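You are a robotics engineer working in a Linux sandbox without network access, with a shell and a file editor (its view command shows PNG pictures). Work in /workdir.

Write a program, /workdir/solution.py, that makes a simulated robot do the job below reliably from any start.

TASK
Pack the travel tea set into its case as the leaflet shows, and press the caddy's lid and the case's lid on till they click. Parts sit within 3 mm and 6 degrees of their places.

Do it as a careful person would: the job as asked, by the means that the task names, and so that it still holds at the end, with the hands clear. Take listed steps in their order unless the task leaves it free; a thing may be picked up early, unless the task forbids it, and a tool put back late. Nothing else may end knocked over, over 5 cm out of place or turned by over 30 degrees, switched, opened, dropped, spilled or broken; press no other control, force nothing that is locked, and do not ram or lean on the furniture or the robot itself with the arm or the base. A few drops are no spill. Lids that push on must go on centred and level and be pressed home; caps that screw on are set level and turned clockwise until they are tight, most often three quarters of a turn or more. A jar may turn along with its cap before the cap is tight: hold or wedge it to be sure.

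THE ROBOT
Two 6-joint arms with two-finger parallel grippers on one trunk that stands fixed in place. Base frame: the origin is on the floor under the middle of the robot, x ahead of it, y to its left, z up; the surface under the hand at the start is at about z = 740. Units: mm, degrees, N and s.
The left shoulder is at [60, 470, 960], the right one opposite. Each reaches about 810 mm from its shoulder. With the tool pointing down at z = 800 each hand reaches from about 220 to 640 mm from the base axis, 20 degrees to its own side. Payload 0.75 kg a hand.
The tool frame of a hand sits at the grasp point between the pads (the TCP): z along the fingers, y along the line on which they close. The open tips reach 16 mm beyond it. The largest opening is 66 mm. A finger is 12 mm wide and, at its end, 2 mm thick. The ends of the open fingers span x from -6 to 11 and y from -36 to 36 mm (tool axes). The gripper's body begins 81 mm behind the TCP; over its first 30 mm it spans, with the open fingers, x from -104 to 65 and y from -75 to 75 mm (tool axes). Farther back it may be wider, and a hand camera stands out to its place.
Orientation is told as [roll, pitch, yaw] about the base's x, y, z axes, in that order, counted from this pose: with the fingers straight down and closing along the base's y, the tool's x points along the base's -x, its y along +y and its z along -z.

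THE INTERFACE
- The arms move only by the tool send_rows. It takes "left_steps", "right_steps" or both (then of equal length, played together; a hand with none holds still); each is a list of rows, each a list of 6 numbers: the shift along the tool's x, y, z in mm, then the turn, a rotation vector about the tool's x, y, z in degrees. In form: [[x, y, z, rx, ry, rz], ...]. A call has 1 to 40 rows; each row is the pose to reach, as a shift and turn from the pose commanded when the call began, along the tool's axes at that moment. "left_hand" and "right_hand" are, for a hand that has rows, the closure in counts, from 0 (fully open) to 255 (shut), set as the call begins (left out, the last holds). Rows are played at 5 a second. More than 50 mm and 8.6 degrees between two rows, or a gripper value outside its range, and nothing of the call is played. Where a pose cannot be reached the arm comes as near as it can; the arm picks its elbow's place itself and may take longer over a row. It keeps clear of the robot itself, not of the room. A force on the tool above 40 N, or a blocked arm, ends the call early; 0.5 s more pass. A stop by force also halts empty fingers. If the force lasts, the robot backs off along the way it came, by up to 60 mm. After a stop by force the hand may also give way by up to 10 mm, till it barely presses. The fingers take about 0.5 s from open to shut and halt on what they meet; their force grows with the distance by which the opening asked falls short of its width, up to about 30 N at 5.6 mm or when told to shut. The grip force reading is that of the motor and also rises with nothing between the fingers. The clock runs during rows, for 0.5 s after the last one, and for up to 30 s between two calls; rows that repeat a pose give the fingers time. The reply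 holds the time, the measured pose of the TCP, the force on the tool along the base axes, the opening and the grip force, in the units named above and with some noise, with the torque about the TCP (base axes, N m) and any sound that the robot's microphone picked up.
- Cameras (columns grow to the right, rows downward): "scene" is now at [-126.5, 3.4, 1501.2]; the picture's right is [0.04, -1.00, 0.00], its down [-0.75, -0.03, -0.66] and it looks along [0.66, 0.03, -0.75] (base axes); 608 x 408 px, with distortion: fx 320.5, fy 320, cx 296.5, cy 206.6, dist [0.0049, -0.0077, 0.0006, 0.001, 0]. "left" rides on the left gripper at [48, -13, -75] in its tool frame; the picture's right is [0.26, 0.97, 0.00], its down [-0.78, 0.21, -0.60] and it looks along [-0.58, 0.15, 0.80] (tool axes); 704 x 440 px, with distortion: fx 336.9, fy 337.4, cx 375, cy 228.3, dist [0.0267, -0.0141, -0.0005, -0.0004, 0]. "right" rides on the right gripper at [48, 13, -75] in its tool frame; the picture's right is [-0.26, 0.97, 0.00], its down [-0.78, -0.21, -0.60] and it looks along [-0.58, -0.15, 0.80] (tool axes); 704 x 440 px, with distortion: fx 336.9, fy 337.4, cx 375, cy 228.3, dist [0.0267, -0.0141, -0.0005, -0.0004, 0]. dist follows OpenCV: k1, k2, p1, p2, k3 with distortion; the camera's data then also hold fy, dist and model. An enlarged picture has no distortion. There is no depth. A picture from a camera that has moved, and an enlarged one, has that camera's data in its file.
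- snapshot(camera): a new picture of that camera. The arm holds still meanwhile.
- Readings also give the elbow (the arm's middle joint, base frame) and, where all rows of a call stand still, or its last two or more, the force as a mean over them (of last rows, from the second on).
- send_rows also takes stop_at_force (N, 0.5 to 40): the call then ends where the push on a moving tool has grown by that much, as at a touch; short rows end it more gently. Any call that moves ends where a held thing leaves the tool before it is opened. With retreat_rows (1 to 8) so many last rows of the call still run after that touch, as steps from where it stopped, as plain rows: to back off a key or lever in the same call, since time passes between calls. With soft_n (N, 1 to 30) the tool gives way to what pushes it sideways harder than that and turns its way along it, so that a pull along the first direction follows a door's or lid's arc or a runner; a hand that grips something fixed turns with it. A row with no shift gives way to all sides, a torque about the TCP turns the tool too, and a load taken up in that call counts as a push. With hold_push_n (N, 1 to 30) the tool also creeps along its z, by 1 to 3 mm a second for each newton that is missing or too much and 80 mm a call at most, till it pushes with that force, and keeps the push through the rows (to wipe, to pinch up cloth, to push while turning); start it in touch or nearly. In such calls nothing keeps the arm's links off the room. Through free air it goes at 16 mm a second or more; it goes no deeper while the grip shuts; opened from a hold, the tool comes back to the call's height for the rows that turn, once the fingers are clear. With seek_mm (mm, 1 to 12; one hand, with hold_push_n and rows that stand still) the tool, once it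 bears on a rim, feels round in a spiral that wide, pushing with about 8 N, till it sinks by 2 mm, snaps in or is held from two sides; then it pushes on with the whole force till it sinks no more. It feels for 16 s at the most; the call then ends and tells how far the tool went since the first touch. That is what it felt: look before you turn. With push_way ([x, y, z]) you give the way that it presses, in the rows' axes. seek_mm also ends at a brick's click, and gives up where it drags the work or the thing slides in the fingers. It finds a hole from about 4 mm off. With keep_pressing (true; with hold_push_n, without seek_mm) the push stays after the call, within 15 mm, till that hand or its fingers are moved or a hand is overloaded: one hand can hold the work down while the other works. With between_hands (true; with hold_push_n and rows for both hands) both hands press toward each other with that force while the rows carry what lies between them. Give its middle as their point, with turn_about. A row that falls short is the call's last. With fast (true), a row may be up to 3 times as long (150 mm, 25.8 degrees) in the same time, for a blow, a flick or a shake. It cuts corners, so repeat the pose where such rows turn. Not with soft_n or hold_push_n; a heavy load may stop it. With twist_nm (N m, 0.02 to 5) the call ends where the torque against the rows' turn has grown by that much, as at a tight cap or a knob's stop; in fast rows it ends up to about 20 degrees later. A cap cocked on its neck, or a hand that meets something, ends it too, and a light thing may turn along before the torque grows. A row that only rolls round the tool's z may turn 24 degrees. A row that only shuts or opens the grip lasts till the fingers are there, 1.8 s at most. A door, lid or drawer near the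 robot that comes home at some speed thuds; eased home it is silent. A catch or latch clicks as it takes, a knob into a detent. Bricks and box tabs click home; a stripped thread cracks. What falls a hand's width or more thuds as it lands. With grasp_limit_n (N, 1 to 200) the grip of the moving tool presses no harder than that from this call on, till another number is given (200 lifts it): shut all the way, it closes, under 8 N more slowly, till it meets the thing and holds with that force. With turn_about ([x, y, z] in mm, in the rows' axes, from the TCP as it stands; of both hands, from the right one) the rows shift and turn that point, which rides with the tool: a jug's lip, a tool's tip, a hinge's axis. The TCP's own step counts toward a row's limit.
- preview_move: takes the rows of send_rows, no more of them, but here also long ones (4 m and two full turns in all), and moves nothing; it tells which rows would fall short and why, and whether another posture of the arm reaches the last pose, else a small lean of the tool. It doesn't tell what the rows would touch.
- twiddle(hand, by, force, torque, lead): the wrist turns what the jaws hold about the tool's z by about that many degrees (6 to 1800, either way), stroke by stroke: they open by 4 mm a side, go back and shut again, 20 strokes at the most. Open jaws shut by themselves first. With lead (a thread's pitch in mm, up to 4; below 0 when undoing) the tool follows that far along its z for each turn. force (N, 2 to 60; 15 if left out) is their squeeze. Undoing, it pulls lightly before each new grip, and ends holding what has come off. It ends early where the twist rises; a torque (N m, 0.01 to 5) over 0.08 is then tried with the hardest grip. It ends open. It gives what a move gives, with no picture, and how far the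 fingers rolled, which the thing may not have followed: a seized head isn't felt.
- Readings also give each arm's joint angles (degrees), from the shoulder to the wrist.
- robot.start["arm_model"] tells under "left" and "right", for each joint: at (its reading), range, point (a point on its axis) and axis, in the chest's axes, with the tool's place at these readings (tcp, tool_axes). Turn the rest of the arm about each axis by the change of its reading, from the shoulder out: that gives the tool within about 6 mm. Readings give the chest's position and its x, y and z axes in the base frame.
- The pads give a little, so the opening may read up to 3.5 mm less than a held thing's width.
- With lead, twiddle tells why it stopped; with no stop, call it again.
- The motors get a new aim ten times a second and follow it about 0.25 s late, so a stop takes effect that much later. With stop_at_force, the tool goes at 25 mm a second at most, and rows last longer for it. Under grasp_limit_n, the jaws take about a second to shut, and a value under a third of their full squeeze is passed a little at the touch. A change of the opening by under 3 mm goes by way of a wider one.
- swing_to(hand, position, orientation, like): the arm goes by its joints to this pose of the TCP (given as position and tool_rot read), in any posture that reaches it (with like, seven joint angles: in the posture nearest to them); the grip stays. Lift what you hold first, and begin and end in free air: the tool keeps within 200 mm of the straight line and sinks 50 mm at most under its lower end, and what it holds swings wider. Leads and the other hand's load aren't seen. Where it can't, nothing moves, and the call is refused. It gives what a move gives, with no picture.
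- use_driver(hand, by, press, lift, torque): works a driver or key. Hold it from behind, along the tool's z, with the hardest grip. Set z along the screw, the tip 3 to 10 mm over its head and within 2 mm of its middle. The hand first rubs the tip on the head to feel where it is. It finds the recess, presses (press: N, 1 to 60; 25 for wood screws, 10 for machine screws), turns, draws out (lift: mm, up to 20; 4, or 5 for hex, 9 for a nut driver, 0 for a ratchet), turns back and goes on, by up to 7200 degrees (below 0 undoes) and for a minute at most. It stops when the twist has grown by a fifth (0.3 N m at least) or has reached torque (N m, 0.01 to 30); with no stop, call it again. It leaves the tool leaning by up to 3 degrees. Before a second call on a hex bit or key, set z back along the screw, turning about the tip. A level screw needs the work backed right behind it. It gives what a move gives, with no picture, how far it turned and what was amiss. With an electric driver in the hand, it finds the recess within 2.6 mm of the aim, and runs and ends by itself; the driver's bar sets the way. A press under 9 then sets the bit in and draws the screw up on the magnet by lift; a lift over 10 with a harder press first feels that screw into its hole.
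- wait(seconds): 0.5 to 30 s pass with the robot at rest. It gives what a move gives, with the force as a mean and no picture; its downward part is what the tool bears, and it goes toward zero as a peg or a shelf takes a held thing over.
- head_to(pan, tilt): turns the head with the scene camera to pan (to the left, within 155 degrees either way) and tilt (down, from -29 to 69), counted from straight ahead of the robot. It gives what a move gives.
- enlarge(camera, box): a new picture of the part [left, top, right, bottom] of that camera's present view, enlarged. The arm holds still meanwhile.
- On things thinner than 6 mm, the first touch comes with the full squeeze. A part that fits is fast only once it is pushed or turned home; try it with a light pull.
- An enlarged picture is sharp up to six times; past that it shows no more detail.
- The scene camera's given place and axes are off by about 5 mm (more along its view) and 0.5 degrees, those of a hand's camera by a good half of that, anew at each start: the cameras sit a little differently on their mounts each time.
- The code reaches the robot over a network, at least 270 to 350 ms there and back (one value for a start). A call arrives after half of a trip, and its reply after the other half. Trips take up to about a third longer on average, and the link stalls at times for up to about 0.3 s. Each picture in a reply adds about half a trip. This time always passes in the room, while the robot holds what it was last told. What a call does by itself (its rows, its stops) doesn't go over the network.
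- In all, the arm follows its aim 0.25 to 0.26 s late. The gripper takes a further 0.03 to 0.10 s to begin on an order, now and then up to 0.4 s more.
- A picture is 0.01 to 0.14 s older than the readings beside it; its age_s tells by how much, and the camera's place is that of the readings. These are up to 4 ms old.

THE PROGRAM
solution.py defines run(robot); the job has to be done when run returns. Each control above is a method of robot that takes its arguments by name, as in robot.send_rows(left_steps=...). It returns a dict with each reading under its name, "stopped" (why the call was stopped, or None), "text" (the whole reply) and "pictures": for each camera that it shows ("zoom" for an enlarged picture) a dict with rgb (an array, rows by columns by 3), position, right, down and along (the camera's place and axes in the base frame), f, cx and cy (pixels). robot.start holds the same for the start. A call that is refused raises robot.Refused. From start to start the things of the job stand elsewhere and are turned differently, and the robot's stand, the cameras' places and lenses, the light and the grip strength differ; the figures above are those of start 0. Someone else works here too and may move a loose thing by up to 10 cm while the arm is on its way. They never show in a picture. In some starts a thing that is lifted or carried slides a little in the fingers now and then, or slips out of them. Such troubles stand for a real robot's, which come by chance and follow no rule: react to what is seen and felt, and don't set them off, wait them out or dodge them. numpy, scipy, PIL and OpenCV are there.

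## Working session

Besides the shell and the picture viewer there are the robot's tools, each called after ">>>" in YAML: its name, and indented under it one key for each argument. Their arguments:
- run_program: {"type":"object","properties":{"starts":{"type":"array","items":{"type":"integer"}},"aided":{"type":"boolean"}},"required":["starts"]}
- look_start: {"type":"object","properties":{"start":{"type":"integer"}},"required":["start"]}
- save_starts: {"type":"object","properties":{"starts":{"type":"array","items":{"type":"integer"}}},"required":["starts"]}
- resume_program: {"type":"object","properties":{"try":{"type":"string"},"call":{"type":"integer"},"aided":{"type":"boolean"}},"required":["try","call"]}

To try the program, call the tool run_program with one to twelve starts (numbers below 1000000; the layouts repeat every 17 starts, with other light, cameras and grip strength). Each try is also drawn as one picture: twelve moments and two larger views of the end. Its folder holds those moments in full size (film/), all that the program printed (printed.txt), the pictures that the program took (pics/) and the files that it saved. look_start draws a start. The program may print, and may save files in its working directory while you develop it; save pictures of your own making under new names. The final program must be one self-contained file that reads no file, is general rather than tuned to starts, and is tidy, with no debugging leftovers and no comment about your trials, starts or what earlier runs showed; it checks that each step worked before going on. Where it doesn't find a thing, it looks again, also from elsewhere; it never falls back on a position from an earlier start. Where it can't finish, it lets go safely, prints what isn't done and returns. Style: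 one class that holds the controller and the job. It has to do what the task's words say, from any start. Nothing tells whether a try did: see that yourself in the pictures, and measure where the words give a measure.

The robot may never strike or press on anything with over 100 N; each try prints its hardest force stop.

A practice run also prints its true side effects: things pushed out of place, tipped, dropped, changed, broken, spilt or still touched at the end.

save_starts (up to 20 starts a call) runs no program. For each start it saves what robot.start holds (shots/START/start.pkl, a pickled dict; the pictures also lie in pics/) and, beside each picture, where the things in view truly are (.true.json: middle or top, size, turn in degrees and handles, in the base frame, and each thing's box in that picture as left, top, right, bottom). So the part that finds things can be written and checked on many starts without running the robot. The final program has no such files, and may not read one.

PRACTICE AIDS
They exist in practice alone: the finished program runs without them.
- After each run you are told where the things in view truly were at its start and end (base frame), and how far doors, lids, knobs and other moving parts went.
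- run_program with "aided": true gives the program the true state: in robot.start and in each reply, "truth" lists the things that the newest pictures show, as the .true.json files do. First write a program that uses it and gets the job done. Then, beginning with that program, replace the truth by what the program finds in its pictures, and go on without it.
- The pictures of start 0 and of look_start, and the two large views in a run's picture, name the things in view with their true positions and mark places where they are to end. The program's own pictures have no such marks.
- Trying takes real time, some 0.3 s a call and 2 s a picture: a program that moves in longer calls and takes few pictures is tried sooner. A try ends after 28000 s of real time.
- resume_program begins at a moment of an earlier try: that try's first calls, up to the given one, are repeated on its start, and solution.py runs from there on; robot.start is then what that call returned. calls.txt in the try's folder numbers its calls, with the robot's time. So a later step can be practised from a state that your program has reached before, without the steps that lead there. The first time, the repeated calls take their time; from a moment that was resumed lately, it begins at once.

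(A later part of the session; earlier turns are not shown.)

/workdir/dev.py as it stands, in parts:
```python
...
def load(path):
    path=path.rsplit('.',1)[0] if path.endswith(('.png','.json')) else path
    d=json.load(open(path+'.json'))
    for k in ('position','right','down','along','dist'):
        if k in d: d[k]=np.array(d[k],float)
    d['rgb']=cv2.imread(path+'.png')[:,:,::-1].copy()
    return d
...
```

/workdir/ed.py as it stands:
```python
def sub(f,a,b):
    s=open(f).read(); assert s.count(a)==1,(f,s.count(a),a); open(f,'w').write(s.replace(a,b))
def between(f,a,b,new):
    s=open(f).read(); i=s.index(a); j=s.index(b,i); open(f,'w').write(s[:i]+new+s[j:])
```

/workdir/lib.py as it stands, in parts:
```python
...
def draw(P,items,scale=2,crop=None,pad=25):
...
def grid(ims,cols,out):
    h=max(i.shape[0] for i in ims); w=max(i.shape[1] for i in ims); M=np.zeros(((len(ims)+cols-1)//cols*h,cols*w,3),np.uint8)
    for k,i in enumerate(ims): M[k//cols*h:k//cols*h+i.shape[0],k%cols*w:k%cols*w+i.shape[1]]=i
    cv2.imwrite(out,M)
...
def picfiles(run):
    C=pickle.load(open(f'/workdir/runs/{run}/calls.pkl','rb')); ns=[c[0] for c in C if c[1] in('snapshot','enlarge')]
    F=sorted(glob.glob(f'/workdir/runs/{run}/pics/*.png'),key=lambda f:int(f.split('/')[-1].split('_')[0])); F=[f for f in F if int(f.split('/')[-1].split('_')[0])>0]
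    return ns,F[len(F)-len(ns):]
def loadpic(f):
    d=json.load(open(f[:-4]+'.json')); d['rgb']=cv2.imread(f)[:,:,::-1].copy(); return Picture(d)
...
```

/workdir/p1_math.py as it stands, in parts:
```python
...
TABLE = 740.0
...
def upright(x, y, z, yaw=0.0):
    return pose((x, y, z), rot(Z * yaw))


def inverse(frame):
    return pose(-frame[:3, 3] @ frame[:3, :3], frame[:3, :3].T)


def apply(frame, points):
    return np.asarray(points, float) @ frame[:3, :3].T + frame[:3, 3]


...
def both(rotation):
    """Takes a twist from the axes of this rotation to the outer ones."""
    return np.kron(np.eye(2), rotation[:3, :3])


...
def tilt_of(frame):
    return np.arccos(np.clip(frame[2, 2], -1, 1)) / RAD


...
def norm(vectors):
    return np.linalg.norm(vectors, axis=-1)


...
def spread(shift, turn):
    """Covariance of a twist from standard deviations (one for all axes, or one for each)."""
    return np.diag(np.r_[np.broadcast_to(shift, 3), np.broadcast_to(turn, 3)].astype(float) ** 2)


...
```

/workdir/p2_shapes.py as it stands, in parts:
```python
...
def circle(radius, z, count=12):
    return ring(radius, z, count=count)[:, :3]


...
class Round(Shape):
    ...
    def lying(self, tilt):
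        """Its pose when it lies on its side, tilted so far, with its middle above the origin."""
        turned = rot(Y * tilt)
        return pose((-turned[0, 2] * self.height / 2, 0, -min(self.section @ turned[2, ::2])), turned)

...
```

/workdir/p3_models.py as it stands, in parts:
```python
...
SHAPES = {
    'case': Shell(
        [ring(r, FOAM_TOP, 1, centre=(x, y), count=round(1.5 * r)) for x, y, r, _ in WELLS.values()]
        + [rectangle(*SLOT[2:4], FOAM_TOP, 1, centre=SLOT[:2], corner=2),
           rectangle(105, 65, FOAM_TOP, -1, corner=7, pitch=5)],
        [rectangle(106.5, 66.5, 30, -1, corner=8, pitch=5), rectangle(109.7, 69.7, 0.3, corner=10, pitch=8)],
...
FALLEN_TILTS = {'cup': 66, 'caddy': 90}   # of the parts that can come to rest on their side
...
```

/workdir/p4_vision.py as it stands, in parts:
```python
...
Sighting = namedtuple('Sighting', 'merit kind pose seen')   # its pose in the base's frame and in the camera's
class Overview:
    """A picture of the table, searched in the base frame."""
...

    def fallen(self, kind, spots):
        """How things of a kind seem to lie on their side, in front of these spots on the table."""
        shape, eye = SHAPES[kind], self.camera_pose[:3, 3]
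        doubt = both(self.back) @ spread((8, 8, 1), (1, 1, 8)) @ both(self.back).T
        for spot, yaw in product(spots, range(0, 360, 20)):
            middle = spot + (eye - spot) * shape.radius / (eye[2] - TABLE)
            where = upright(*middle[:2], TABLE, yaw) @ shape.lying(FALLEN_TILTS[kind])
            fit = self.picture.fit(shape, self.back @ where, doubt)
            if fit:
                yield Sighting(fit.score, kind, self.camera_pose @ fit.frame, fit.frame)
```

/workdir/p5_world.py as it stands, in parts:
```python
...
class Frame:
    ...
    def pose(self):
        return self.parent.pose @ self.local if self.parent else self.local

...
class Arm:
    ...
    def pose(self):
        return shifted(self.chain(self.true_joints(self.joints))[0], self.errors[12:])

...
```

View /workdir/v/a.png

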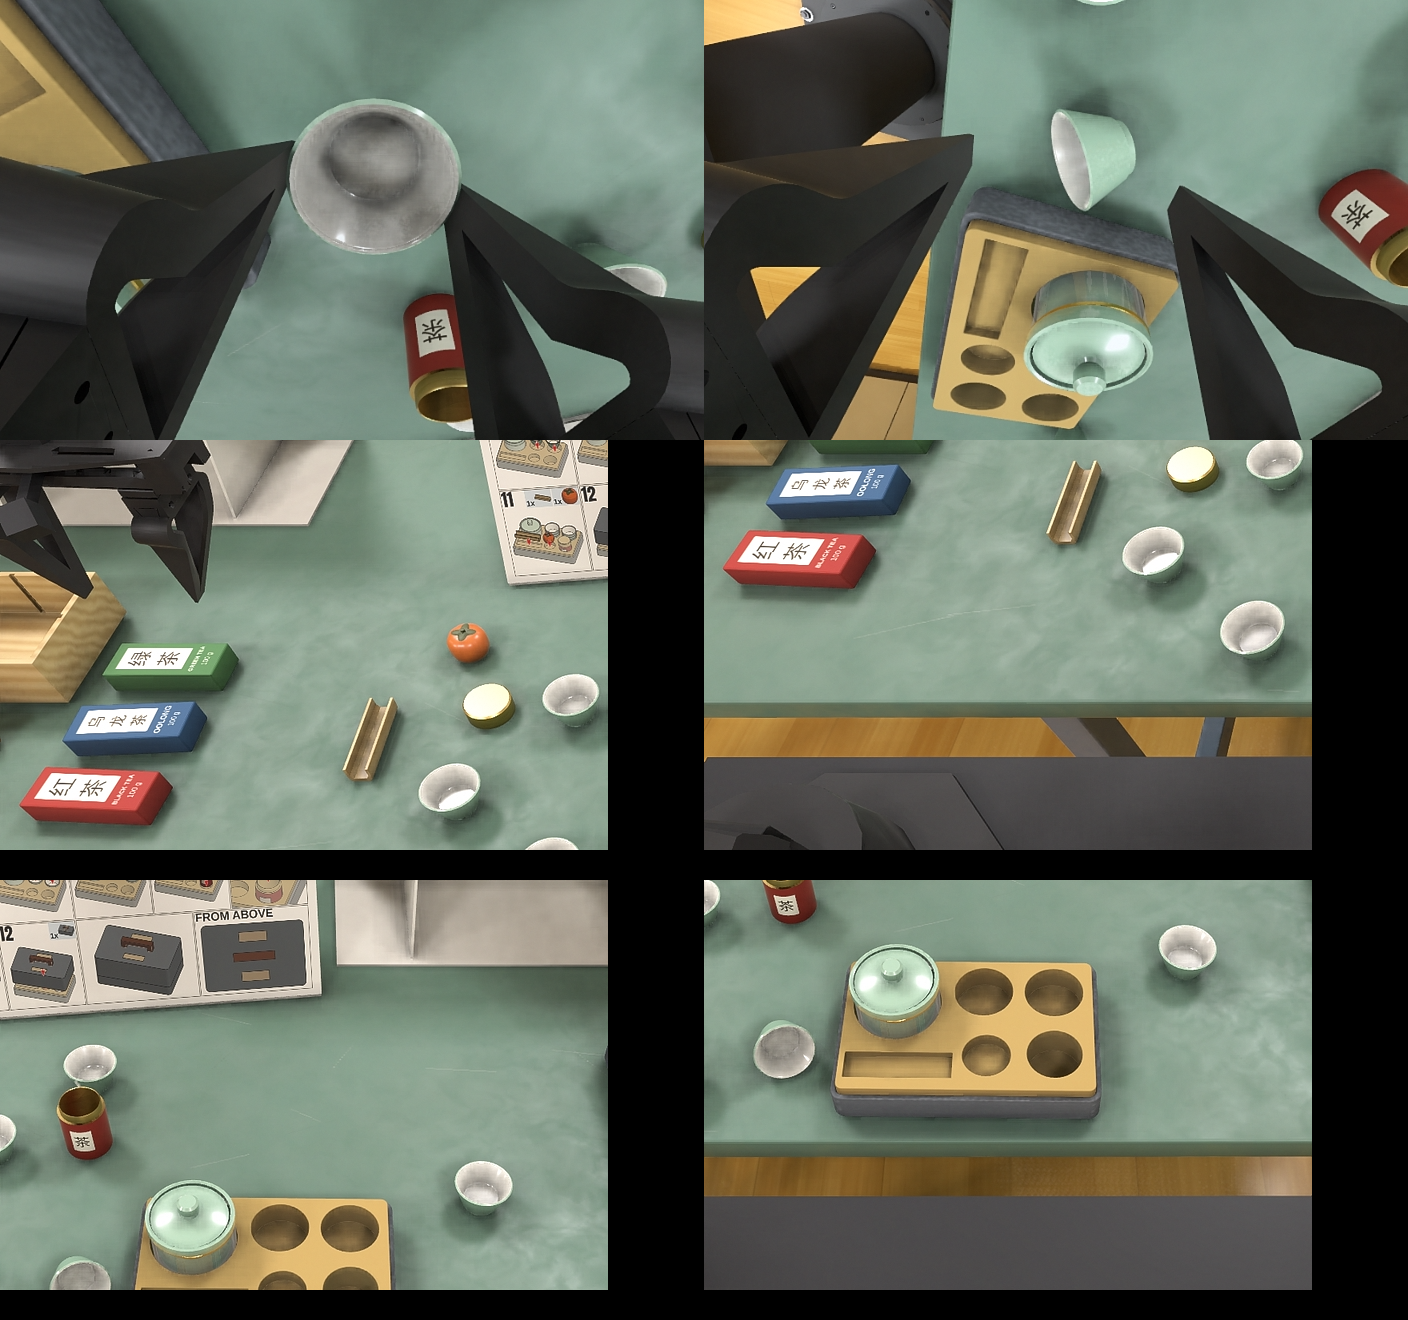

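```bash
cd /workdir && cat slips.py; for p in 024 025 027 028 030; do python3 slips.py $p; done | cut -c1-150; df -h /workdir | tail -1; du -sh runs
```

```text
import pickle,glob,sys,numpy as np
np.set_printoptions(suppress=True,precision=0,linewidth=200)
N={'pitcher':'glass pitcher','teapot':'travel teapot','strainer':'china strainer','teapot lid':'travel teapot lid','cup':'travel cup','caddy':'pocket caddy','persimmon':'clay persimmon','scoop':'bamboo leaf scoop','caddy lid':'pocket caddy lid','case lid':'travel case lid','case':'fitted travel case'}
for f in sorted(glob.glob(f'runs/{sys.argv[1]}*/calls.pkl')):
    C=pickle.load(open(f,'rb')); g={}; picks=0
    for i,(n,name,k,r,arms) in enumerate(C):
        if name!='send_rows': continue
        s='left' if 'left_steps' in k else 'right'; load=arms[s=='right'][1]
        if k.get(s+'_hand')==255 and len(k[s+'_steps'])==2: g[s]=(n,r['time'],np.array(r[s+'_position']),r[s+'_gripper_width']); picks+=1
        if load and (r[s+'_gripper_width']<0.9 or 'left the tool' in str(r['stopped'])):
            p=np.array(r[s+'_position']); after=''
            for c in C[i+1:i+14]:
                if c[1]=='snapshot':
                    T=[t for t in c[3].get('truth',[]) if t['name']==N[load]]
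                    if T: t=min(T,key=lambda t:np.hypot(*(np.array(t['centre'])-p)[:2])); after=f"{np.array(t['centre'])} tilt {t['tilt']}"; break
            print(f[5:16],n,load,f'pick#{picks}',f'calls+{n-g[s][0]} t+{r["time"]-g[s][1]:.1f}','moved',p-g[s][2],'from',g[s][2],str(r['stopped'])[11:17],'/',len(k[s+'_steps']),r.get('heard',''),'->',after)
024_start47 289 cup pick#11 calls+3 t+5.0 moved [ -81. -104.   78.] from [578. 351. 778.] row 8  / 15  -> [570. 344. 755.] tilt 0
024_start47 602 case lid pick#22 calls+1 t+1.9 moved [ 2.  1. 33.] from [ 621. -264.  830.]  / 5  -> [ 618. -267.  786.] tilt 0
024_start48 154 teapot pick#6 calls+1 t+1.9 moved [-1. -0. 26.] from [ 308. -178.  794.]  / 5  -> [ 335. -199.  763.] tilt 0
025_start55 32 teapot lid pick#1 calls+1 t+2.5 moved [ 0.  1. 26.] from [327.  -5. 777.] row 5  / 5  -> [317.   3. 754.] tilt 0
027_start68 144 teapot pick#6 calls+3 t+4.9 moved [ -0. 103.  76.] from [ 364. -313.  792.] row 8  / 17  -> [ 341. -289.  763.] tilt 0
027_start69 31 pitcher pick#1 calls+3 t+5.1 moved [  47. -108.  112.] from [332. -24. 795.] row 8  / 15 thud -> [110. -31. 175.] tilt 90
027_start76 388 caddy pick#14 calls+3 t+5.2 moved [  -3. -150.   70.] from [384. 408. 792.] row 8  / 12  -> [381. 345. 769.] tilt 0
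027_start77 160 teapot pick#6 calls+3 t+5.1 moved [ -0. 133.  77.] from [ 345. -283.  792.] row 8  / 14  -> [ 328. -257.  763.] tilt 0
028_start55 480 caddy pick#17 calls+3 t+7.3 moved [ -84. -124.  104.] from [503. 231. 792.] row 19 / 35  -> [388. 201. 762.] tilt 90
030_start20 303 cup pick#12 calls+3 t+6.6 moved [ -47. -168.   40.] from [407. 426. 778.] row 16 / 31  -> [365. 302. 755.] tilt 0
030_start20 326 cup pick#13 calls+1 t+2.4 moved [ 0.  0. 26.] from [366. 296. 776.] row 5  / 5  -> [372. 302. 755.] tilt 0
030_start94 472 caddy pick#17 calls+3 t+5.6 moved [-54. -66.  43.] from [394. 256. 790.] row 10 / 33  -> [376. 237. 769.] tilt 0
030_start96 227 strainer pick#9 calls+3 t+5.2 moved [ 2. 63. 30.] from [ 462. -256.  780.] row 9  / 37  -> [ 448. -242.  755.] tilt 0
030_start98 148 teapot pick#6 calls+3 t+4.9 moved [-60.  15.  48.] from [ 455. -152.  792.] row 9  / 21  -> [ 438. -136.  763.] tilt 0
/dev/vda        252G  7.5G   74G  10% /
6.0G	runs
```

```bash
cd /workdir && python3 - <<'E'
from ed import *
s=open('p4_vision.py').read(); i=s.index("    def fallen(self, kind, spots):")
open('p4_vision.py','w').write(s[:i]+'''    def fallen(self, kind, spots):
        """How a thing that may have fallen seems to rest near these spots: on its side, or upright after all."""
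        shape = SHAPES[kind]
        rests = [pose()] + [upright(0, 0, 0, yaw) @ shape.lying(FALLEN_TILTS[kind]) for yaw in range(0, 360, 20)]
        doubt = both(self.back) @ spread((8, 8, 1), (1, 1, 8)) @ both(self.back).T
        for spot, rest in product(spots, rests):
            fit = self.picture.fit(shape, self.back @ upright(*spot[:2], TABLE) @ rest, doubt)
            if fit:
                yield Sighting(fit.score, kind, self.camera_pose @ fit.frame, fit.frame)
''')
E
cat > t24.py <<'E'
from lib import *
import sys
ims=[]
for run in sorted(glob.glob('runs/029*')):
    run=run[5:]; C=pickle.load(open(f'runs/{run}/calls.pkl','rb')); L=pickle.load(open(f'runs/{run}/log.pkl','rb')); P=dict(zip(*picfiles(run)))
    T={c[0]:c for c in C}; seen=0
    for e in L:
        if e['kind']!='cup' or e['n'] not in P or 'zoom' in P[e['n']] or 'scene' in P[e['n']] or tilt_of(e['before'])>20: continue
        c=T[e['n']]; tr=[t for t in c[3].get('truth',[]) if t['name']=='travel cup' and norm(np.array(t['centre'][:2])-e['before'][:2,3])<35]
        if not tr or tr[0]['tilt']<40 or tr[0]['centre'][2]>762 or any(a[1] for a in c[4]): continue
        seen+=1
        if seen>3: break
        p=loadpic(P[e['n']]); v=Overview(p,e['cam']); back=inverse(e['cam']); p.screens=[(SHAPES[k],back@w) for k,w in e['screens']]
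        t0=time.time(); S=sorted(v.fallen('cup',e['before'][:3,3]+np.vstack([[0,0,0],circle(18,0,6)])),key=lambda s:-s.merit)
        up=[s for s in S if tilt_of(s.pose)<30]
        print(run,e['n'],'was %.2f'%(e['score'] or 0),'best %.2f tilt %.0f'%(S[0].merit,tilt_of(S[0].pose)),apply(S[0].pose,Z*15)-tr[0]['centre'],'upright %.2f'%(up[0].merit if up else 0),'off',e['before'][:2,3]-apply(S[0].pose,Z*15)[:2],'%.1fs'%(time.time()-t0))
        ims.append(draw(p,[(SHAPES['cup'],S[0].seen,(255,0,255))],4,300))
grid(ims,5,'v/a.png')
E
OMP_NUM_THREADS=1 python3 t24.py
```

```text
029_start86 61 was 0.31 best 0.67 tilt 67 [ 3.42 -2.6  -0.09] upright 0.34 off [-9.31  2.07] 9.4s
029_start86 72 was 0.32 best 0.67 tilt 67 [ 3.24 -2.48 -0.2 ] upright 0.34 off [-9.13  2.01] 7.9s
029_start86 83 was 0.28 best 0.67 tilt 67 [ 3.36 -2.65 -0.1 ] upright 0.33 off [-9.25  2.18] 8.7s
029_start87 298 was 0.56 best 0.69 tilt 66 [-9.54  6.87  1.06] upright 0.54 off [11.81  6.41] 8.0s
029_start87 316 was 0.14 best 0.54 tilt 67 [-9.63  6.42  0.37] upright 0.19 off [-7.48 -8.02] 7.7s
029_start87 337 was 0.57 best 0.70 tilt 66 [-9.54  6.65  1.25] upright 0.54 off [-7.59 -8.26] 7.2s
029_start90 312 was 0.19 best 0.72 tilt 66 [8.09 5.46 0.65] upright 0.17 off [-3.94 -7.97] 7.3s
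029_start90 351 was 0.20 best 0.71 tilt 67 [7.65 5.88 0.55] upright 0.17 off [-3.53 -8.3 ] 7.3s
029_start90 390 was 0.20 best 0.72 tilt 66 [8.01 5.12 0.71] upright 0.17 off [-3.83 -7.5 ] 8.7s
```

View /workdir/v/a.png

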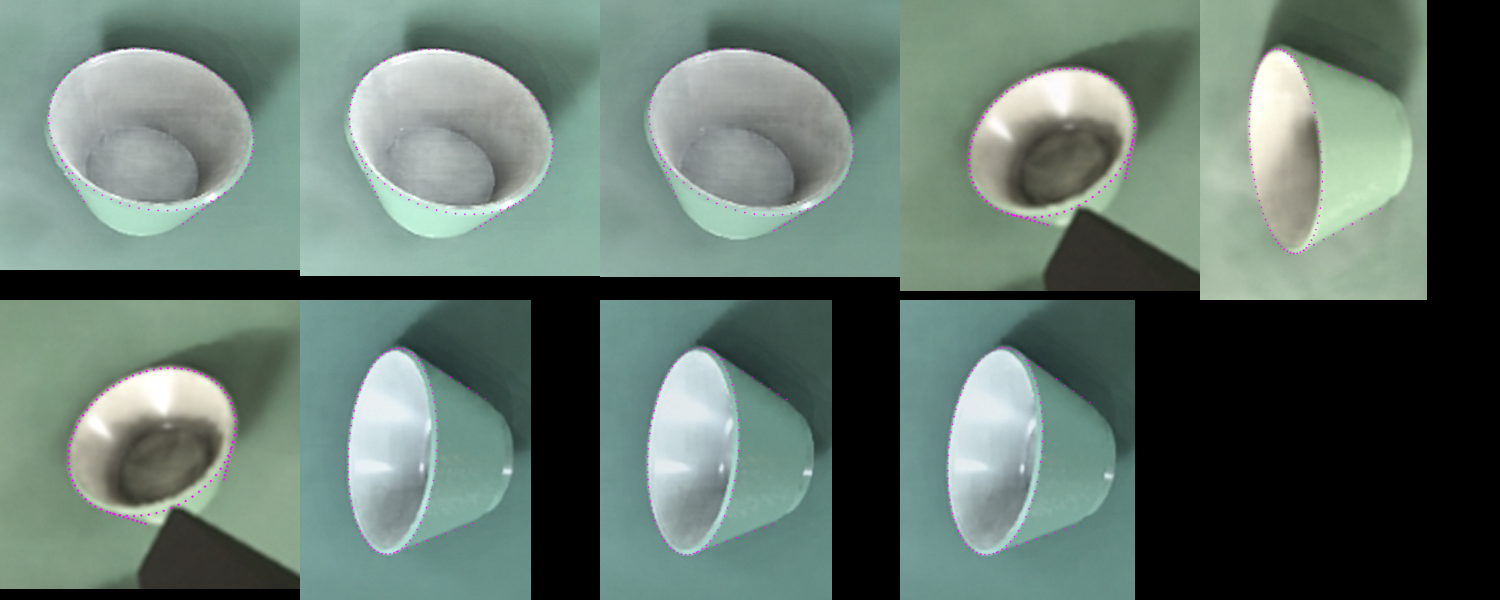

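```bash
cd /workdir && ls && wc -l p[0-9]_*.py solution.py && cmp solution.py bak8/solution_final.py && echo same && for f in p[0-9]_*.py; do diff -q $f bak8/$f; done; cat build.sh
```

```text
__pycache__
bak4
bak5
bak6
bak7
bak8
base.py
bias.py
build.sh
calib.py
cl.py
cow.py
d1.txt
d2.txt
dev.py
devwrap.py
dry.py
dryall.sh
drymap.py
e0.py
e1.py
e2.py
e3.py
e3b.py
e4.py
ed.py
exp.py
fake.py
fr.py
fric.pkl
fric.py
fric2.py
fs.py
kin.py
lg.sh
lib.py
mont.py
moves.pkl
o.txt
old_p6.txt
p1_math.py
p2_shapes.py
p3_models.py
p4_vision.py
p5_world.py
p6_job.py
pics
refit.py
res.py
rs.py
runs
shots
show.py
slides.py
slips.py
solution.py
start0
state.tmp
t1.py
t10.py
t11.py
t12.py
t13.py
t14.py
t15.py
t16.py
t17.py
t18.py
t19.py
t2.py
t20.py
t21.py
t22.py
t23.py
t24.py
t3.py
t4.py
t5.py
t6.py
t7.py
t8.py
t9.py
v
x1.py
x2.py
x3.py
x4.py
x5.py
   110 p1_math.py
   171 p2_shapes.py
    94 p3_models.py
   255 p4_vision.py
   265 p5_world.py
   765 p6_job.py
  1661 solution.py
  3321 total
same
Files p4_vision.py and bak8/p4_vision.py differ
cd /workdir; cat p[0-9]_*.py > solution.py; if [ "$1" = dev ]; then cat devwrap.py $2 >> solution.py; fi; python3 -m py_compile solution.py && wc -l solution.py
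```

```bash
cd /workdir && cat p6_job.py
```

```text
# ---------------------------------------------------------------- grips and steps

FULL_OPENING = 66.0

# The spot on a part where the fingers bear (they close along its y), how far the tips reach below
# that, how thick the part is there, and how wide the fingers stand before and after they hold it.
Grip = namedtuple('Grip', 'spot depth width before after')


def grips(height, *rest, offset=0):
    return [Grip(upright(0, y, height), *rest) for y in sorted({offset, -offset})]


def web_grips():
    """The case is taken by the foam between two of its wells."""
    for (*first, near, _), (*second, far, _) in permutations(WELLS.values(), 2):
        way = np.subtract(second, first)
        width = norm(way) - near - far
        if width < 45:
            spot = upright(*first + unit(way) * (near + width / 2), FOAM_TOP - 4, np.arctan2(way[1], way[0]) / RAD - 90)
            yield Grip(spot, 5, width, width + 16, width + 14)


GRIPS = {
    'case': list(web_grips()),
    'pitcher': grips(50, 10, 2.5, 18, 9, offset=34.8),
    'teapot': grips(40, 6, 7.5, 20, 13, offset=33.2),
    'strainer': grips(29, 7, 7.3, 20, 12, offset=28.9),
    'teapot lid': grips(24, 6, 15, 36, 26),
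    'cup': grips(29, 8, 52, 66, 59),
    'caddy': grips(42, 7, 44, 62, 50),
    'caddy lid': grips(10, 5.5, 46, 62, 54),
    'scoop': grips(14, 4.5, 2.5, 13, 8, offset=9.75),
    'persimmon': grips(12, 3, 38, 56, 43),
    'case lid': grips(86, 13, 16, 44, 36),
}
EMPTY = 0.9                                         # the opening below which nothing is held
WEIGHTS = {'case': 3.0, 'case lid': 1.7}            # N that the arm bears; the other parts hardly count
SKEWS = {'case': 10, 'case lid': 13, 'scoop': 13}   # how far askew the fingers may take these, to reach them

# Where a part goes, the height of its foot in the case, how far above that seat it first meets what
# takes it in, how far above the seat it is let go, and how closely it follows the part below it.
Step = namedtuple('Step', 'kind place foot entry drop follow', defaults=[0])
PLACES = {**{name: well[:2] for name, well in WELLS.items()}, 'slot': SLOT[:2], 'top': (0, 0)}
LEAFLET = [
    Step('pitcher', 'pot', 8, 30, 0.5),
    Step('teapot', 'pot', 27, 36, 2.5, follow=0.6),
    Step('strainer', 'pot', 38, 29, 13.5, follow=0.7),
    Step('teapot lid', 'pot', 62, 10, 0.5, follow=0.6),
    *[Step('cup', well, 14.5 + 9.7 * layer, 12, 4.5) for layer in range(3) for well in ('cups 1', 'cups 2')],
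    Step('caddy', 'caddy', 8, 30, 0.5),
    Step('caddy lid', 'caddy', 59, 7, 0, follow=1),
    Step('scoop', 'slot', 31, 7, 0.5),
    Step('persimmon', 'persimmon', 24, 14, 6.5),
    Step('case lid', 'top', 30, 8, 0),
]
SNAP_LIDS = ('caddy lid', 'case lid')

# How a part is handled: hold is the tool's pose in the part's frame, and turn is the part's turn,
# which does not show on it, against the place where it goes.
Plan = namedtuple('Plan', 'cost arm grip lean hold turn')


class Setback(Exception):
    """Something went amiss; the step is begun again after a fresh look."""


def paced(start, orders):
    """The same poses, with more between those that lie too far apart for one row."""
    result = []
    for order in orders:
        twist = gap(start, order)
        count = int(max(norm(twist[:3]) / 49, norm(twist[3:]) / 8.4)) + 1
        result += [nudged(start, twist * (k + 1) / count) for k in range(count)]
        start = order
    return result


def at_least(tool, height):
    """The pose, raised to this height if it lies lower."""
    return shifted(tool, Z * max(height - tool[2, 3], 0))


# ---------------------------------------------------------------- the job

class Packer:
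    """Drives the robot through the job."""
    HOME = np.array([365.0, 10.0])   # where both hands reach all over the case from above
    PARKING = np.array([340.0, 450.0, 1070.0])
    LOOKOUTS = [(380, 330, 900), (350, 120, 900), (260, 480, 930), (260, 100, 930), (470, 420, 930), (470, 180, 930)]
    WATCH_POSTS = [(-122, 20, -8), (-75, 15, -3), (-100, 20, -6), (-135, 15, -8), (-60, 15, 0)]   # bearing, lean, turn
    NUDGES = [(0, 0), (0, 0), (-1, 0), (1, 0), (0, -1), (0, 1), *product((-1.5, 1.5), repeat=2)]
    ROLLS = [0, 0, 70, -70, 0, 120, -120]   # the wrist's favoured roll, so that a retry goes about it another way
    TRUNK_FRONT, TRUNK_TOP = 190, 845       # as the arms' readings go
    MAP_PITCH = 5

    def __init__(self, robot):
        self.robot, self.belief = robot, Belief()
        self.arms = [Arm(self.belief, side, robot.start) for side in ('left', 'right')]
        self.head = Frame(self.belief, pose(), spread(6, 0.6))
        self.case = Thing(self.belief, 'case')
        self.things = [self.case] + [Thing(self.belief, step.kind) for step in LEAFLET]
        self.stacks = {place: [] for place in PLACES}
        self.bare = self.back = None   # the chart of the table
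        self.in_work = None            # the part of the present step, once it is chosen
        self.roll = 0

    # ------------------------------------------------------------ the job, step by step

    def run(self):
        steps = list(LEAFLET)
        try:
            self.persist(self.get_ready)
            while steps:
                self.persist(self.pack, steps[0])
                steps.pop(0)
        except Exception as trouble:
            print(f'Giving up: {trouble}. Not done:', ', '.join(step.kind for step in steps))
        try:
            self.persist(self.clear_hands, tries=3)
        except Setback as setback:
            print(f'The hands are not clear: {setback}.')

    def persist(self, action, *arguments, tries=10):
        """Does something; after a setback it frees the hands, looks at all again and begins anew."""
        for attempt in range(tries):
            self.roll = self.ROLLS[attempt % len(self.ROLLS)]
            try:
                if attempt:
                    self.clear_hands()
                    self.survey()
                return action(*arguments)
            except (Setback, self.robot.Refused) as setback:
                print(f'Setback: {setback}.')
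                last = setback
        raise Setback(last)

    def get_ready(self):
        """Finds all the things, and learns from them how each arm's readings err."""
        for arm in self.arms:
            self.match(Picture(self.robot.start['pictures'][arm.side]), arm.camera, arm.tool, fingers(arm.opening))
            self.swing(arm, self.PARKING * [1, arm.sign, 1])
        self.call('head_to', pan=0, tilt=52)
        self.survey()
        for arm in self.arms:
            for lookout in self.LOOKOUTS[:2]:
                self.look_out(arm, lookout)

    def pack(self, step):
        """Puts the next part in its seat, unless an earlier attempt has left it there."""
        self.bring_case()
        part = self.choose(step)
        if part.parent is not self.case or not self.sits(part, step):
            plan = self.plan(part, shifted(self.seat(step), Z * step.drop))
            if plan is None or plan.lean > 20 and self.plan(part).lean > 10 or plan.arm.skew(part.pose @ plan.hold) > 6:
                self.set_aside(part)
                plan = self.plan(part, shifted(self.seat(step), Z * step.drop))
            self.pick(part, plan)
            self.insert(part, plan, step)
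        if part.kind in SNAP_LIDS:
            self.press_home(part)
        off = gap(self.seat(step), part.pose)[:2]
        print(f'Packed the {part.kind}: {norm(off):.1f} mm, {tilt_of(part.pose):.0f} deg off' + ', clicked' * part.snapped)
        self.stacks[step.place].append(part)
        self.in_work = None

    def choose(self, step):
        """The part for a step: the one in work, looked for in the case if it is not on the table, or the nearest."""
        if self.case.lost:
            raise Setback('the case is not to be seen')
        if self.in_work and (self.in_work.lost or self.in_work.parent is self.case):
            self.search_case(self.in_work, step)
            if not self.in_work.lost:
                return self.in_work
        loose = [thing for thing in self.loose_parts() if thing.kind == step.kind]
        if not loose:
            raise Setback(f'the {step.kind} is not to be seen')
        self.in_work = min(loose, key=lambda thing: norm(thing.place - self.case.place))
        return self.in_work

    def seat(self, step, follow=0):
        """The pose in which a part belongs, or a share of the way from there to the middle of the part below."""
        spot = np.array(PLACES[step.place], float)
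        for below in self.stacks[step.place][-1:]:
            spot += follow * (apply(below.local, Z * below.shape.height)[:2] - spot)
        return self.case.pose @ upright(*spot, step.foot)

    def sits(self, part, step, above=0.0):
        """Whether a part lies level in its seat, or at most so far above it. Wells and rims hold most parts centred."""
        off, tilt = gap(self.seat(step), part.pose), tilt_of(part.pose)
        leeway = 2.2 + 0.3 * part.misses if part.kind in ('cup', 'teapot lid') else 4
        return norm(off[:2]) < leeway and tilt < 5 and -4 < off[2] < above + 4 - tilt * RAD * part.shape.radius / 2

    def bring_case(self):
        """Clears the way for the case and slides it to where both hands work well."""
        if self.case.lost or norm(self.case.place[:2] - self.HOME) < 45 and abs(wrapped(yaw_of(self.case.pose) - 90, 180)) < 25:
            return
        routes = [self.route(self.HOME + [0, aside], lateness) for aside in (0, 25) for lateness in (1, 0.4, 2.5, 0.1, 10)]
        route = min(routes, key=lambda route: sum(thing.shape.radius ** 2 for thing in self.in_the_way(route)))
        swept = np.vstack([apply(where, self.case.shape.outline * share) for where in route for share in (0.3, 0.7, 1.1)])
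        for thing in self.in_the_way(route):
            self.set_aside(thing, swept)
        plan = self.plan(self.case, route[-1])
        if plan is None:
            return
        arm = plan.arm
        self.grasp(self.case, plan)
        self.move(arm, *[shifted(where @ plan.hold, Z * 2) for where in route[1:]], speed=70, free=False)
        self.move(arm, route[-1] @ plan.hold, speed=40, free=False)
        self.let_go(arm)
        self.case.reset(upright(*self.case.place[:2], TABLE, yaw_of(self.case.pose)), doubt_on_table(4, 3))
        self.inspect(arm, self.case)

    def route(self, end, lateness):
        """Poses that take the case to lie across the robot at the end; it turns early or late on the way."""
        start, yaw = self.case.place[:2], yaw_of(self.case.pose)
        turn = wrapped(90 - yaw, 180)
        return [upright(*start + (end - start) * share ** max(1, 1 / lateness), TABLE, yaw + turn * share ** max(1, lateness))
                for share in np.linspace(0, 1, 15)]

    def in_the_way(self, route):
        def blocks(thing):
            hull = apply(thing.pose, thing.shape.hull)
            rooms = [self.case.shape.distance(apply(inverse(where), hull)).min() for where in route]
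            return min(rooms) < min(20, rooms[0] - 1)
        return sorted(filter(blocks, self.loose_parts()), key=lambda thing: thing.place[0])

    def loose_parts(self):
        return [thing for thing in self.things[1:] if thing.parent is None and not thing.lost]

    def set_aside(self, part, keep_clear=(), dig=True):
        """Moves a part to a free spot within easy reach; first, if need be, what keeps the hand from it."""
        reach = self.plan(part)
        if dig and (reach is None or reach.cost > reach.lean ** 2 / 10 + 200):
            reach = self.plan(part, ignore=self.loose_parts())
            hand = apply(part.pose @ reach.hold, hand_points(reach.grip.before)) if reach else np.zeros((1, 3))
            for thing in self.loose_parts():
                if thing is not part and thing.room(hand) < 5:
                    self.set_aside(thing, np.vstack([hand, *keep_clear]), dig=False)
        reach = self.plan(part)
        if reach is None:
            raise Setback(f'the {part.kind} is out of reach')
        for spot in self.free_spots(part, reach.arm, keep_clear):
            plan = self.plan(part, spot)
            if plan and plan.cost < reach.cost + 150:
                self.pick(part, plan)
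                return self.set_down(plan.arm, spot @ plan.turn)
        raise Setback(f'there is no room for the {part.kind}')

    # ------------------------------------------------------------ handling

    def grasp(self, part, plan):
        """Closes in on a part, looking twice, and shuts the fingers on it."""
        if plan is None:
            raise Setback(f'there is no way to take the {part.kind}')
        arm, grip = plan.arm, plan.grip

        def above(up):
            return arm.eased(part.pose @ shifted(plan.hold, Z * (part.shape.height - plan.hold[2, 3] + up)))
        self.hover(arm, above(55))
        self.inspect(arm, part)
        self.come_down(arm, at_least(above(12), self.clearance(arm, above(12), margin=4, stray=0)), speed=100)
        self.inspect(arm, part)
        self.move(arm, above(3), speed=40, opening=grip.before)
        self.settle(arm, above(3), 0.7)
        goal = arm.eased(part.pose @ plan.hold)
        self.move(arm, goal, speed=40)
        self.settle(arm, goal, 0.7, tries=2)
        self.settle(arm, goal, 1.3, tries=2)
        if norm(gap(arm.tool.pose, goal)[:3]) > 5:
            raise Setback(f'the fingers did not get down round the {part.kind}')
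        self.set_fingers(arm, 0)
        if arm.opening < EMPTY or abs(arm.opening - grip.width) > 7:
            self.set_fingers(arm, grip.before)
            raise Setback(f'the fingers did not close on the {part.kind}')
        arm.load, arm.origin, arm.borne = part, part.pose, WEIGHTS.get(part.kind, 0.0)
        arm.grip = grip._replace(width=arm.opening)
        part.ride_on(arm.tool)
        part.loosen(spread((0.7, 1, 0.7), (3, 2, 1)))

    def pick(self, part, plan):
        """Takes a part, lifts it, and sees that it has come along."""
        self.grasp(part, plan)
        self.move(plan.arm, shifted(plan.arm.tool.pose, Z * 25), speed=60, free=False)
        self.inspect(plan.arm, part)
        if norm(gap(plan.hold, inverse(part.local))[:3]) > 8:
            raise Setback(f'the {part.kind} has slid in the fingers')

    def let_go(self, arm):
        """Opens the fingers as far as needed and draws them up and back, to where the camera sees the spot."""
        part, arm.load, arm.borne = arm.load, None, 0.0
        part.ride_on(None)
        self.send(arm, [arm.order_for(arm.joints, 0)] * 2, arm.grip.after)
        self.hover(arm, at_least(arm.tool.pose, part.top + 47), speed=100, alone=False)

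    def set_down(self, arm, spot):
        """Puts the held part down; by feel, if it is not seen how it hangs in the fingers."""
        part = arm.load
        self.travel(arm, at_least(spot @ inverse(part.local), self.clearance(arm, spot @ inverse(part.local))))
        seen = False
        with suppress(Setback):
< truncated lines 303-501 >
... np.inf
            yield upright(*spot, yaw_of(part.pose) if part.kind in WEIGHTS else np.arctan2(*(spot - arm.shoulder)[1::-1]) / RAD)

    # ------------------------------------------------------------ seeing

    def survey(self):
        """Finds anew all that stands on the table; what the head does not see, the hands look for."""
        standing = [thing for thing in self.things if thing.parent is None]
        for thing in standing:
            thing.lost = not any(part.kind == 'case lid' for part in self.contents(thing))
        view = Overview(self.panorama(), self.head.pose)
        self.identify(view, self.head)
        for arm, lookout in product(self.arms, self.LOOKOUTS):
            if any(thing.lost for thing in standing):
                self.look_out(arm, lookout)
        self.chart(view)
        for thing in standing:
            if thing.lost and thing.kind in FALLEN_TILTS:
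                self.find_fallen(thing, view)

    def find_fallen(self, part, view):
        """Looks whether a part lies on its side where the chart has a blot."""
        *_, stats, middles = cv2.connectedComponentsWithStats(1 - self.bare)
        cells = middles[(stats[:, cv2.CC_STAT_AREA] > 15) & (stats[:, cv2.CC_STAT_AREA] < 400), ::-1]
        sightings = view.fallen(part.kind, [np.r_[WORK_AREA[0] + cell * self.MAP_PITCH, TABLE] for cell in cells])
        best = max(sightings, key=lambda sighting: sighting.merit, default=None)
        if best:
            part.reset(best.pose, spread((40, 40, 1), (2, 2, 20)))
            part.lost = not self.measure(view.picture, self.head, part, 0.5, start=best.seen)

    def contents(self, holder):
        return [thing for thing in self.things if thing.parent is holder]

    def search_case(self, part, step):
        """Looks for a part where it was left in the case, at its seat, and on the foam."""
        for arm in self.arms:
            places = [part.pose] if part.parent is self.case else []
            self.travel(arm, pose((*self.seat(step)[:2, 3], TABLE + 160), DOWN))
            picture = self.look(arm)
            part.ride_on(None)
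            part.lost = True
            self.measure(picture, arm.camera, self.case)
            view = Overview(picture, arm.camera.pose)
            places += [self.seat(step)] + [sighting.pose for sighting in view.sightings(part.kind, 1, TABLE + FOAM_TOP)]
            for place in places:
                part.reset(inverse(self.case.pose) @ place, spread(3, 4), self.case)
                if self.measure(picture, arm.camera, part, 0.47, mishap=part.drift()[1]) and part.local[2, 3] > step.foot - 4:
                    part.lost = False
                    return
            part.reset(NOWHERE, spread(1, 1))

    def chart(self, view):
        """Maps where there is table with nothing on it but things of the set, and how far back that goes."""
        grid = level_grid(TABLE, self.MAP_PITCH)
        rays = (self.head.place - grid) / (self.head.place[2] - TABLE)
        bare = view.bare(grid)
        for thing, share in product(self.things, (0, 0.5, 1)):
            if not thing.lost:
                bare |= thing.distance(grid + rays * share * (thing.top - TABLE)) < 12
        self.bare = cv2.medianBlur(bare.astype(np.uint8), 5)
        behind = (self.bare == 0) & (grid[..., 0] > 560) & (self.bare[len(grid) // 2] > 0)
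        self.back = grid[0, :, 1], np.where(behind, grid[..., 0], WORK_AREA[1, 0]).min(axis=0)

    def panorama(self):
        """The work area as the head sees it, pieced together from enlarged pictures."""
        whole = Picture(self.robot.snapshot(camera='scene')['pictures']['scene'])
        if not self.head.local[:3, 3].any():
            self.head.local = whole.camera
        corners = whole.pixels(apply(inverse(whole.camera), list(product(*WORK_AREA.T, (TABLE, TABLE + 60)))))
        low, high = np.maximum(corners.min(axis=0), 0), np.minimum(corners.max(axis=0), whole.size - 1)
        size = (high - low) / [3, 2] + 4
        boxes = [np.r_[corner, corner + size].round().tolist() for corner in product(
            np.linspace(low[0], high[0] - size[0], 3), np.linspace(low[1], high[1] - size[1], 2))]
        return stitched([self.robot.enlarge(camera='scene', box=box)['pictures']['zoom'] for box in boxes])

    def look_out(self, arm, lookout):
        self.travel(arm, pose(np.multiply(lookout, [1, arm.sign, 1]), DOWN))
        self.identify(Overview(self.look(arm), arm.camera.pose), arm.camera)

    def identify(self, view, camera):
        """Pairs what a view shows with the things on the table; only lost ones may have gone far."""
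        waiting = [thing for thing in self.things if thing.parent is None]
        taken = [] if self.case.lost else [(self.case.shape, self.case.pose)]
        sightings = [sighting for kind, count in Counter(thing.kind for thing in waiting).items()
                     for sighting in view.sightings(kind, count, contents=self.contents(self.case) if kind == 'case' else ())]
        for merit, kind, where, seen in sorted(sightings, key=lambda sighting: (sighting.kind != 'case', -sighting.merit)):
            alike = [thing for thing in waiting if thing.kind == kind]
            thing = min(alike, key=lambda thing: norm(thing.place - where[:3, 3]), default=None)
            overlaps = kind != 'case' and any(shape.distance(apply(inverse(other), where[:3, 3])) < 10 for shape, other in taken)
            if merit < 0.35 or thing is None or overlaps:
                continue
            where = where @ thing.shape.twin(inverse(where) @ thing.pose)
            expected, slopes = thing.seen_from(camera)
            off = gap(expected, view.back @ where)
            if off @ np.linalg.solve(self.belief.doubt(slopes) + spread(2, 3), off) > 16:
                if not thing.lost:
                    continue
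                thing.reset(where, doubt_on_table(40, 20))
            seen = seen @ thing.shape.twin(inverse(seen) @ expected)
            if self.measure(view.picture, camera, thing, start=seen):
                thing.lost = False
                waiting.remove(thing)
                taken.append((thing.shape, where))

    def look(self, arm):
        picture = Picture(self.robot.snapshot(camera=arm.side)['pictures'][arm.side])
        arm.note_camera(picture.camera)
        return picture

    def inspect(self, arm, *things, glimpse=()):
        """Measures things with a hand's camera; those to glimpse need not show."""
        picture = self.look(arm)
        for thing in (*glimpse, *things):
            usual, mishap = thing.drift()
            thing.loosen(usual)
            if not self.measure(picture, arm.camera, thing, mishap=mishap if thing in things else None) and thing in things:
                raise Setback(f'the {thing.kind} is not where it was')

    def measure(self, picture, camera, thing, least=0.35, **hints):
        back = inverse(camera.pose)
        picture.screens = [(other.shape, back @ other.pose) for other in self.things if other is not thing and not other.lost]
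        picture.screens += [(fingers(arm.opening), back @ arm.tool.pose) for arm in self.arms]
        return self.match(picture, camera, thing, thing.shape, least, **hints)

    def match(self, picture, camera, frame, shape, least=0.0, start=None, mishap=None):
        """Fits a shape where the frame is believed to be, or as far off as a mishap takes it, and learns from that."""
        expected, slopes = frame.seen_from(camera)
        doubt = self.belief.doubt(slopes) + spread(0.4, 0.4)
        fit = picture.fit(shape, expected, doubt, None if start is None else (start, spread(1.5, 1)))
        if mishap is not None:
            wider = doubt + slopes[:, frame.slots] @ mishap @ slopes[:, frame.slots].T
            farther = picture.fit(shape, expected, wider)
            if farther and farther.score > max(fit.score if fit else 0, least) + 0.09:
                frame.loosen(mishap)
                fit, doubt = farther, wider
        if fit is None or fit.score < least:
            return False
        pull = (fit.information + np.linalg.inv(doubt)) @ gap(expected, fit.frame)
        softened = np.linalg.inv(np.eye(6) + fit.information @ spread(0.15, 0.25))
        self.belief.learn(slopes, softened @ fit.information, softened @ pull)
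        return True

    # ------------------------------------------------------------ moving

    def other(self, arm):
        return self.arms[arm is self.arms[0]]

    def park(self, arm):
        spot = self.PARKING * [1, arm.sign, 1]
        if norm(arm.tool.place - spot) > 60:
            self.travel(arm, pose(spot, DOWN))
            self.swing(arm, spot)

    def clearance(self, arm, tool, margin=15, stray=100):
        """The height at which the hand and its load, posed like this, pass over all things, even if small ones stray."""
        points = hand_points(arm.opening if arm.load else FULL_OPENING)
        if arm.load:
            points = np.vstack([points, apply(arm.load.local, arm.load.shape.hull)])
        tool = arm.eased(tool)
        spots = apply(tool, points)
        over_trunk = (spots + arm.misreading(tool))[:, 0] < self.TRUNK_FRONT
        tops = np.where(over_trunk, self.TRUNK_TOP, TABLE + 25 * bool(stray))
        for thing in self.things:
            if thing is not arm.load:
                near = thing.distance(spots) < margin + stray * (thing.parent is None and thing.kind not in WEIGHTS)
                tops[near] = np.maximum(tops[near], thing.top)
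        return tool[2, 3] + margin + np.max(tops - spots[:, 2])

    def travel(self, arm, goal, speed=190, alone=True):
        """Goes up, over all that stands in the way, and down to the goal; as a rule the other arm makes room."""
        if alone and goal[2, 3] < self.PARKING[2] - 1 and not self.other(arm).load:
            self.park(self.other(arm))
        start = arm.tool.pose
        steps = [start]
        for end in [self.detour(arm, start, goal), goal] if arm.load and not arm.borne else [goal]:
            steps += arm.between(steps[-1], end, int(norm(gap(steps[-1], end)[:2]) / 15) + 1)
        heights = np.array([self.clearance(arm, step) for step in steps])
        if arm.load:
            return self.carry(arm, steps, heights)
        height = heights.max()
        corners = [at_least(end, height) for end in (start, goal) if height > end[2, 3] + 1]
        if arm.opening < FULL_OPENING - 2 and height > start[2, 3] + 1:
            self.move(arm, corners.pop(0), speed=speed, free=False)
        self.move(arm, *corners, goal, speed=speed, opening=FULL_OPENING)

    def carry(self, arm, steps, heights):
        """Takes a load along gently, over one hump that is nowhere higher than it has to be."""
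        heights[[0, -1]] = np.maximum(heights[[0, -1]], [steps[0][2, 3], steps[-1][2, 3]])
        heights = maximum_filter1d(heights, 3)
        heights = np.minimum(np.maximum.accumulate(heights), np.maximum.accumulate(heights[::-1])[::-1])
        path = [shifted(step, Z * (height - step[2, 3])) for step, height in zip(steps, heights)]
        self.move(arm, *path, steps[-1], speed=76)

    def hover(self, arm, tool, **how):
        """Travels to this pose, but drawn back toward the camera's side, from where the spot below is seen."""
        spot = shifted(tool, unit(tool[:3, 0] * [1, 1, 0]) * 27)
        self.travel(arm, at_least(spot, self.clearance(arm, spot)), **how)

    def come_down(self, arm, goal, speed):
        """Goes level till it is above the goal, and then straight down."""
        self.move(arm, at_least(goal, arm.tool.place[2]), goal, speed=speed)

    def move(self, arm, *goals, speed=190, opening=None, free=True):
        """Takes the tool through these poses in straight lines; in free air it has to arrive."""
        path = [arm.tool.pose]
        for goal in goals:
            path += arm.between(path[-1], goal, int(norm(gap(path[-1], goal)[:3]) / speed * 5) + 1)
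        joints = np.array([arm.joints] + [arm.joints_for(arm.eased(step)) for step in path[1:]])
        steps = np.diff(joints, axis=0)
        ways = np.sign(steps) * (np.abs(steps) > [0.03, 0.06, 0.08, 0.08, 0.1, 0.15])
        orders = [arm.order_for(*row, -Z * arm.borne) for row in zip(joints[1:], ways)]
        orders += [orders[-1], arm.order_for(joints[-1], 0.3 * ways[-1], -Z * arm.borne)]
        self.send(arm, paced(arm.commanded, orders), opening)
        if free and np.abs(joints[-1] - arm.joints).max() > 4:
            raise Setback(f'the {arm.side} arm did not get where it was sent')

    def settle(self, arm, goal, within=0.4, tries=6):
        """Corrects the pose till the readings agree with it."""
        bias = np.zeros(6)
        for attempt in range(tries):
            miss = gap(arm.tool.pose, arm.eased(goal))
            if norm(miss[:2]) < within and abs(miss[2]) < 3 * within and norm(miss[3:]) < 2 * within:
                break
            bias += 0.3 * miss * bool(attempt)
            self.move(arm, nudged(goal, bias), speed=40)

    def set_fingers(self, arm, opening):
        self.send(arm, [arm.commanded] * 2, opening)

    def swing(self, arm, position):
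        self.call('swing_to', hand=arm.side, position=list(position), orientation=[0, 0, 0])
        arm.commanded = pose(position, DOWN)

    def send(self, arm, orders, opening=None):
        """Plays commanded poses, and sets the opening of the fingers as they begin."""
        grip = {} if opening is None else {arm.side + '_hand': round(255 * (1 - opening / FULL_OPENING))}
        while orders:
            steps = [inverse(arm.commanded) @ order for order in orders[:40]]
            steps = list(takewhile(lambda step: norm(rotvec(step)) < 170, steps))
            rows = [np.r_[step[:3, 3], rotvec(step)].tolist() for step in steps]
            reply = self.call('send_rows', **{arm.side + '_steps': rows}, **grip)
            arm.commanded, orders = orders[len(steps) - 1], orders[len(steps):]
            short = any('out of reach' in key for key in reply)
            if reply['stopped'] or short:
                arm.commanded = arm.reading(reply)
            if arm.load and arm.opening < EMPTY:
                part, arm.load, arm.borne = arm.load, None, 0.0
                part.reset(upright(*part.place[:2], TABLE, yaw_of(part.pose)), doubt_on_table(40, 20))
                raise Setback(f'the {part.kind} slipped out of the fingers')
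            if reply['stopped'] or short:
                raise Setback(reply['stopped'] or f'the {arm.side} arm fell short')

    def call(self, control, **arguments):
        reply = getattr(self.robot, control)(**arguments)
        for arm in self.arms:
            before = arm.joints
            arm.note(reply)
            arm.tool.loosen(spread(0.2, 0.06) * min(norm(arm.joints - before) / 40, 1))
        if self.in_work and self.in_work.kind in SNAP_LIDS and 'snap' in str(reply.get('heard')):
            self.in_work.snapped = True
        return reply


def run(robot):
    Packer(robot).run()
```

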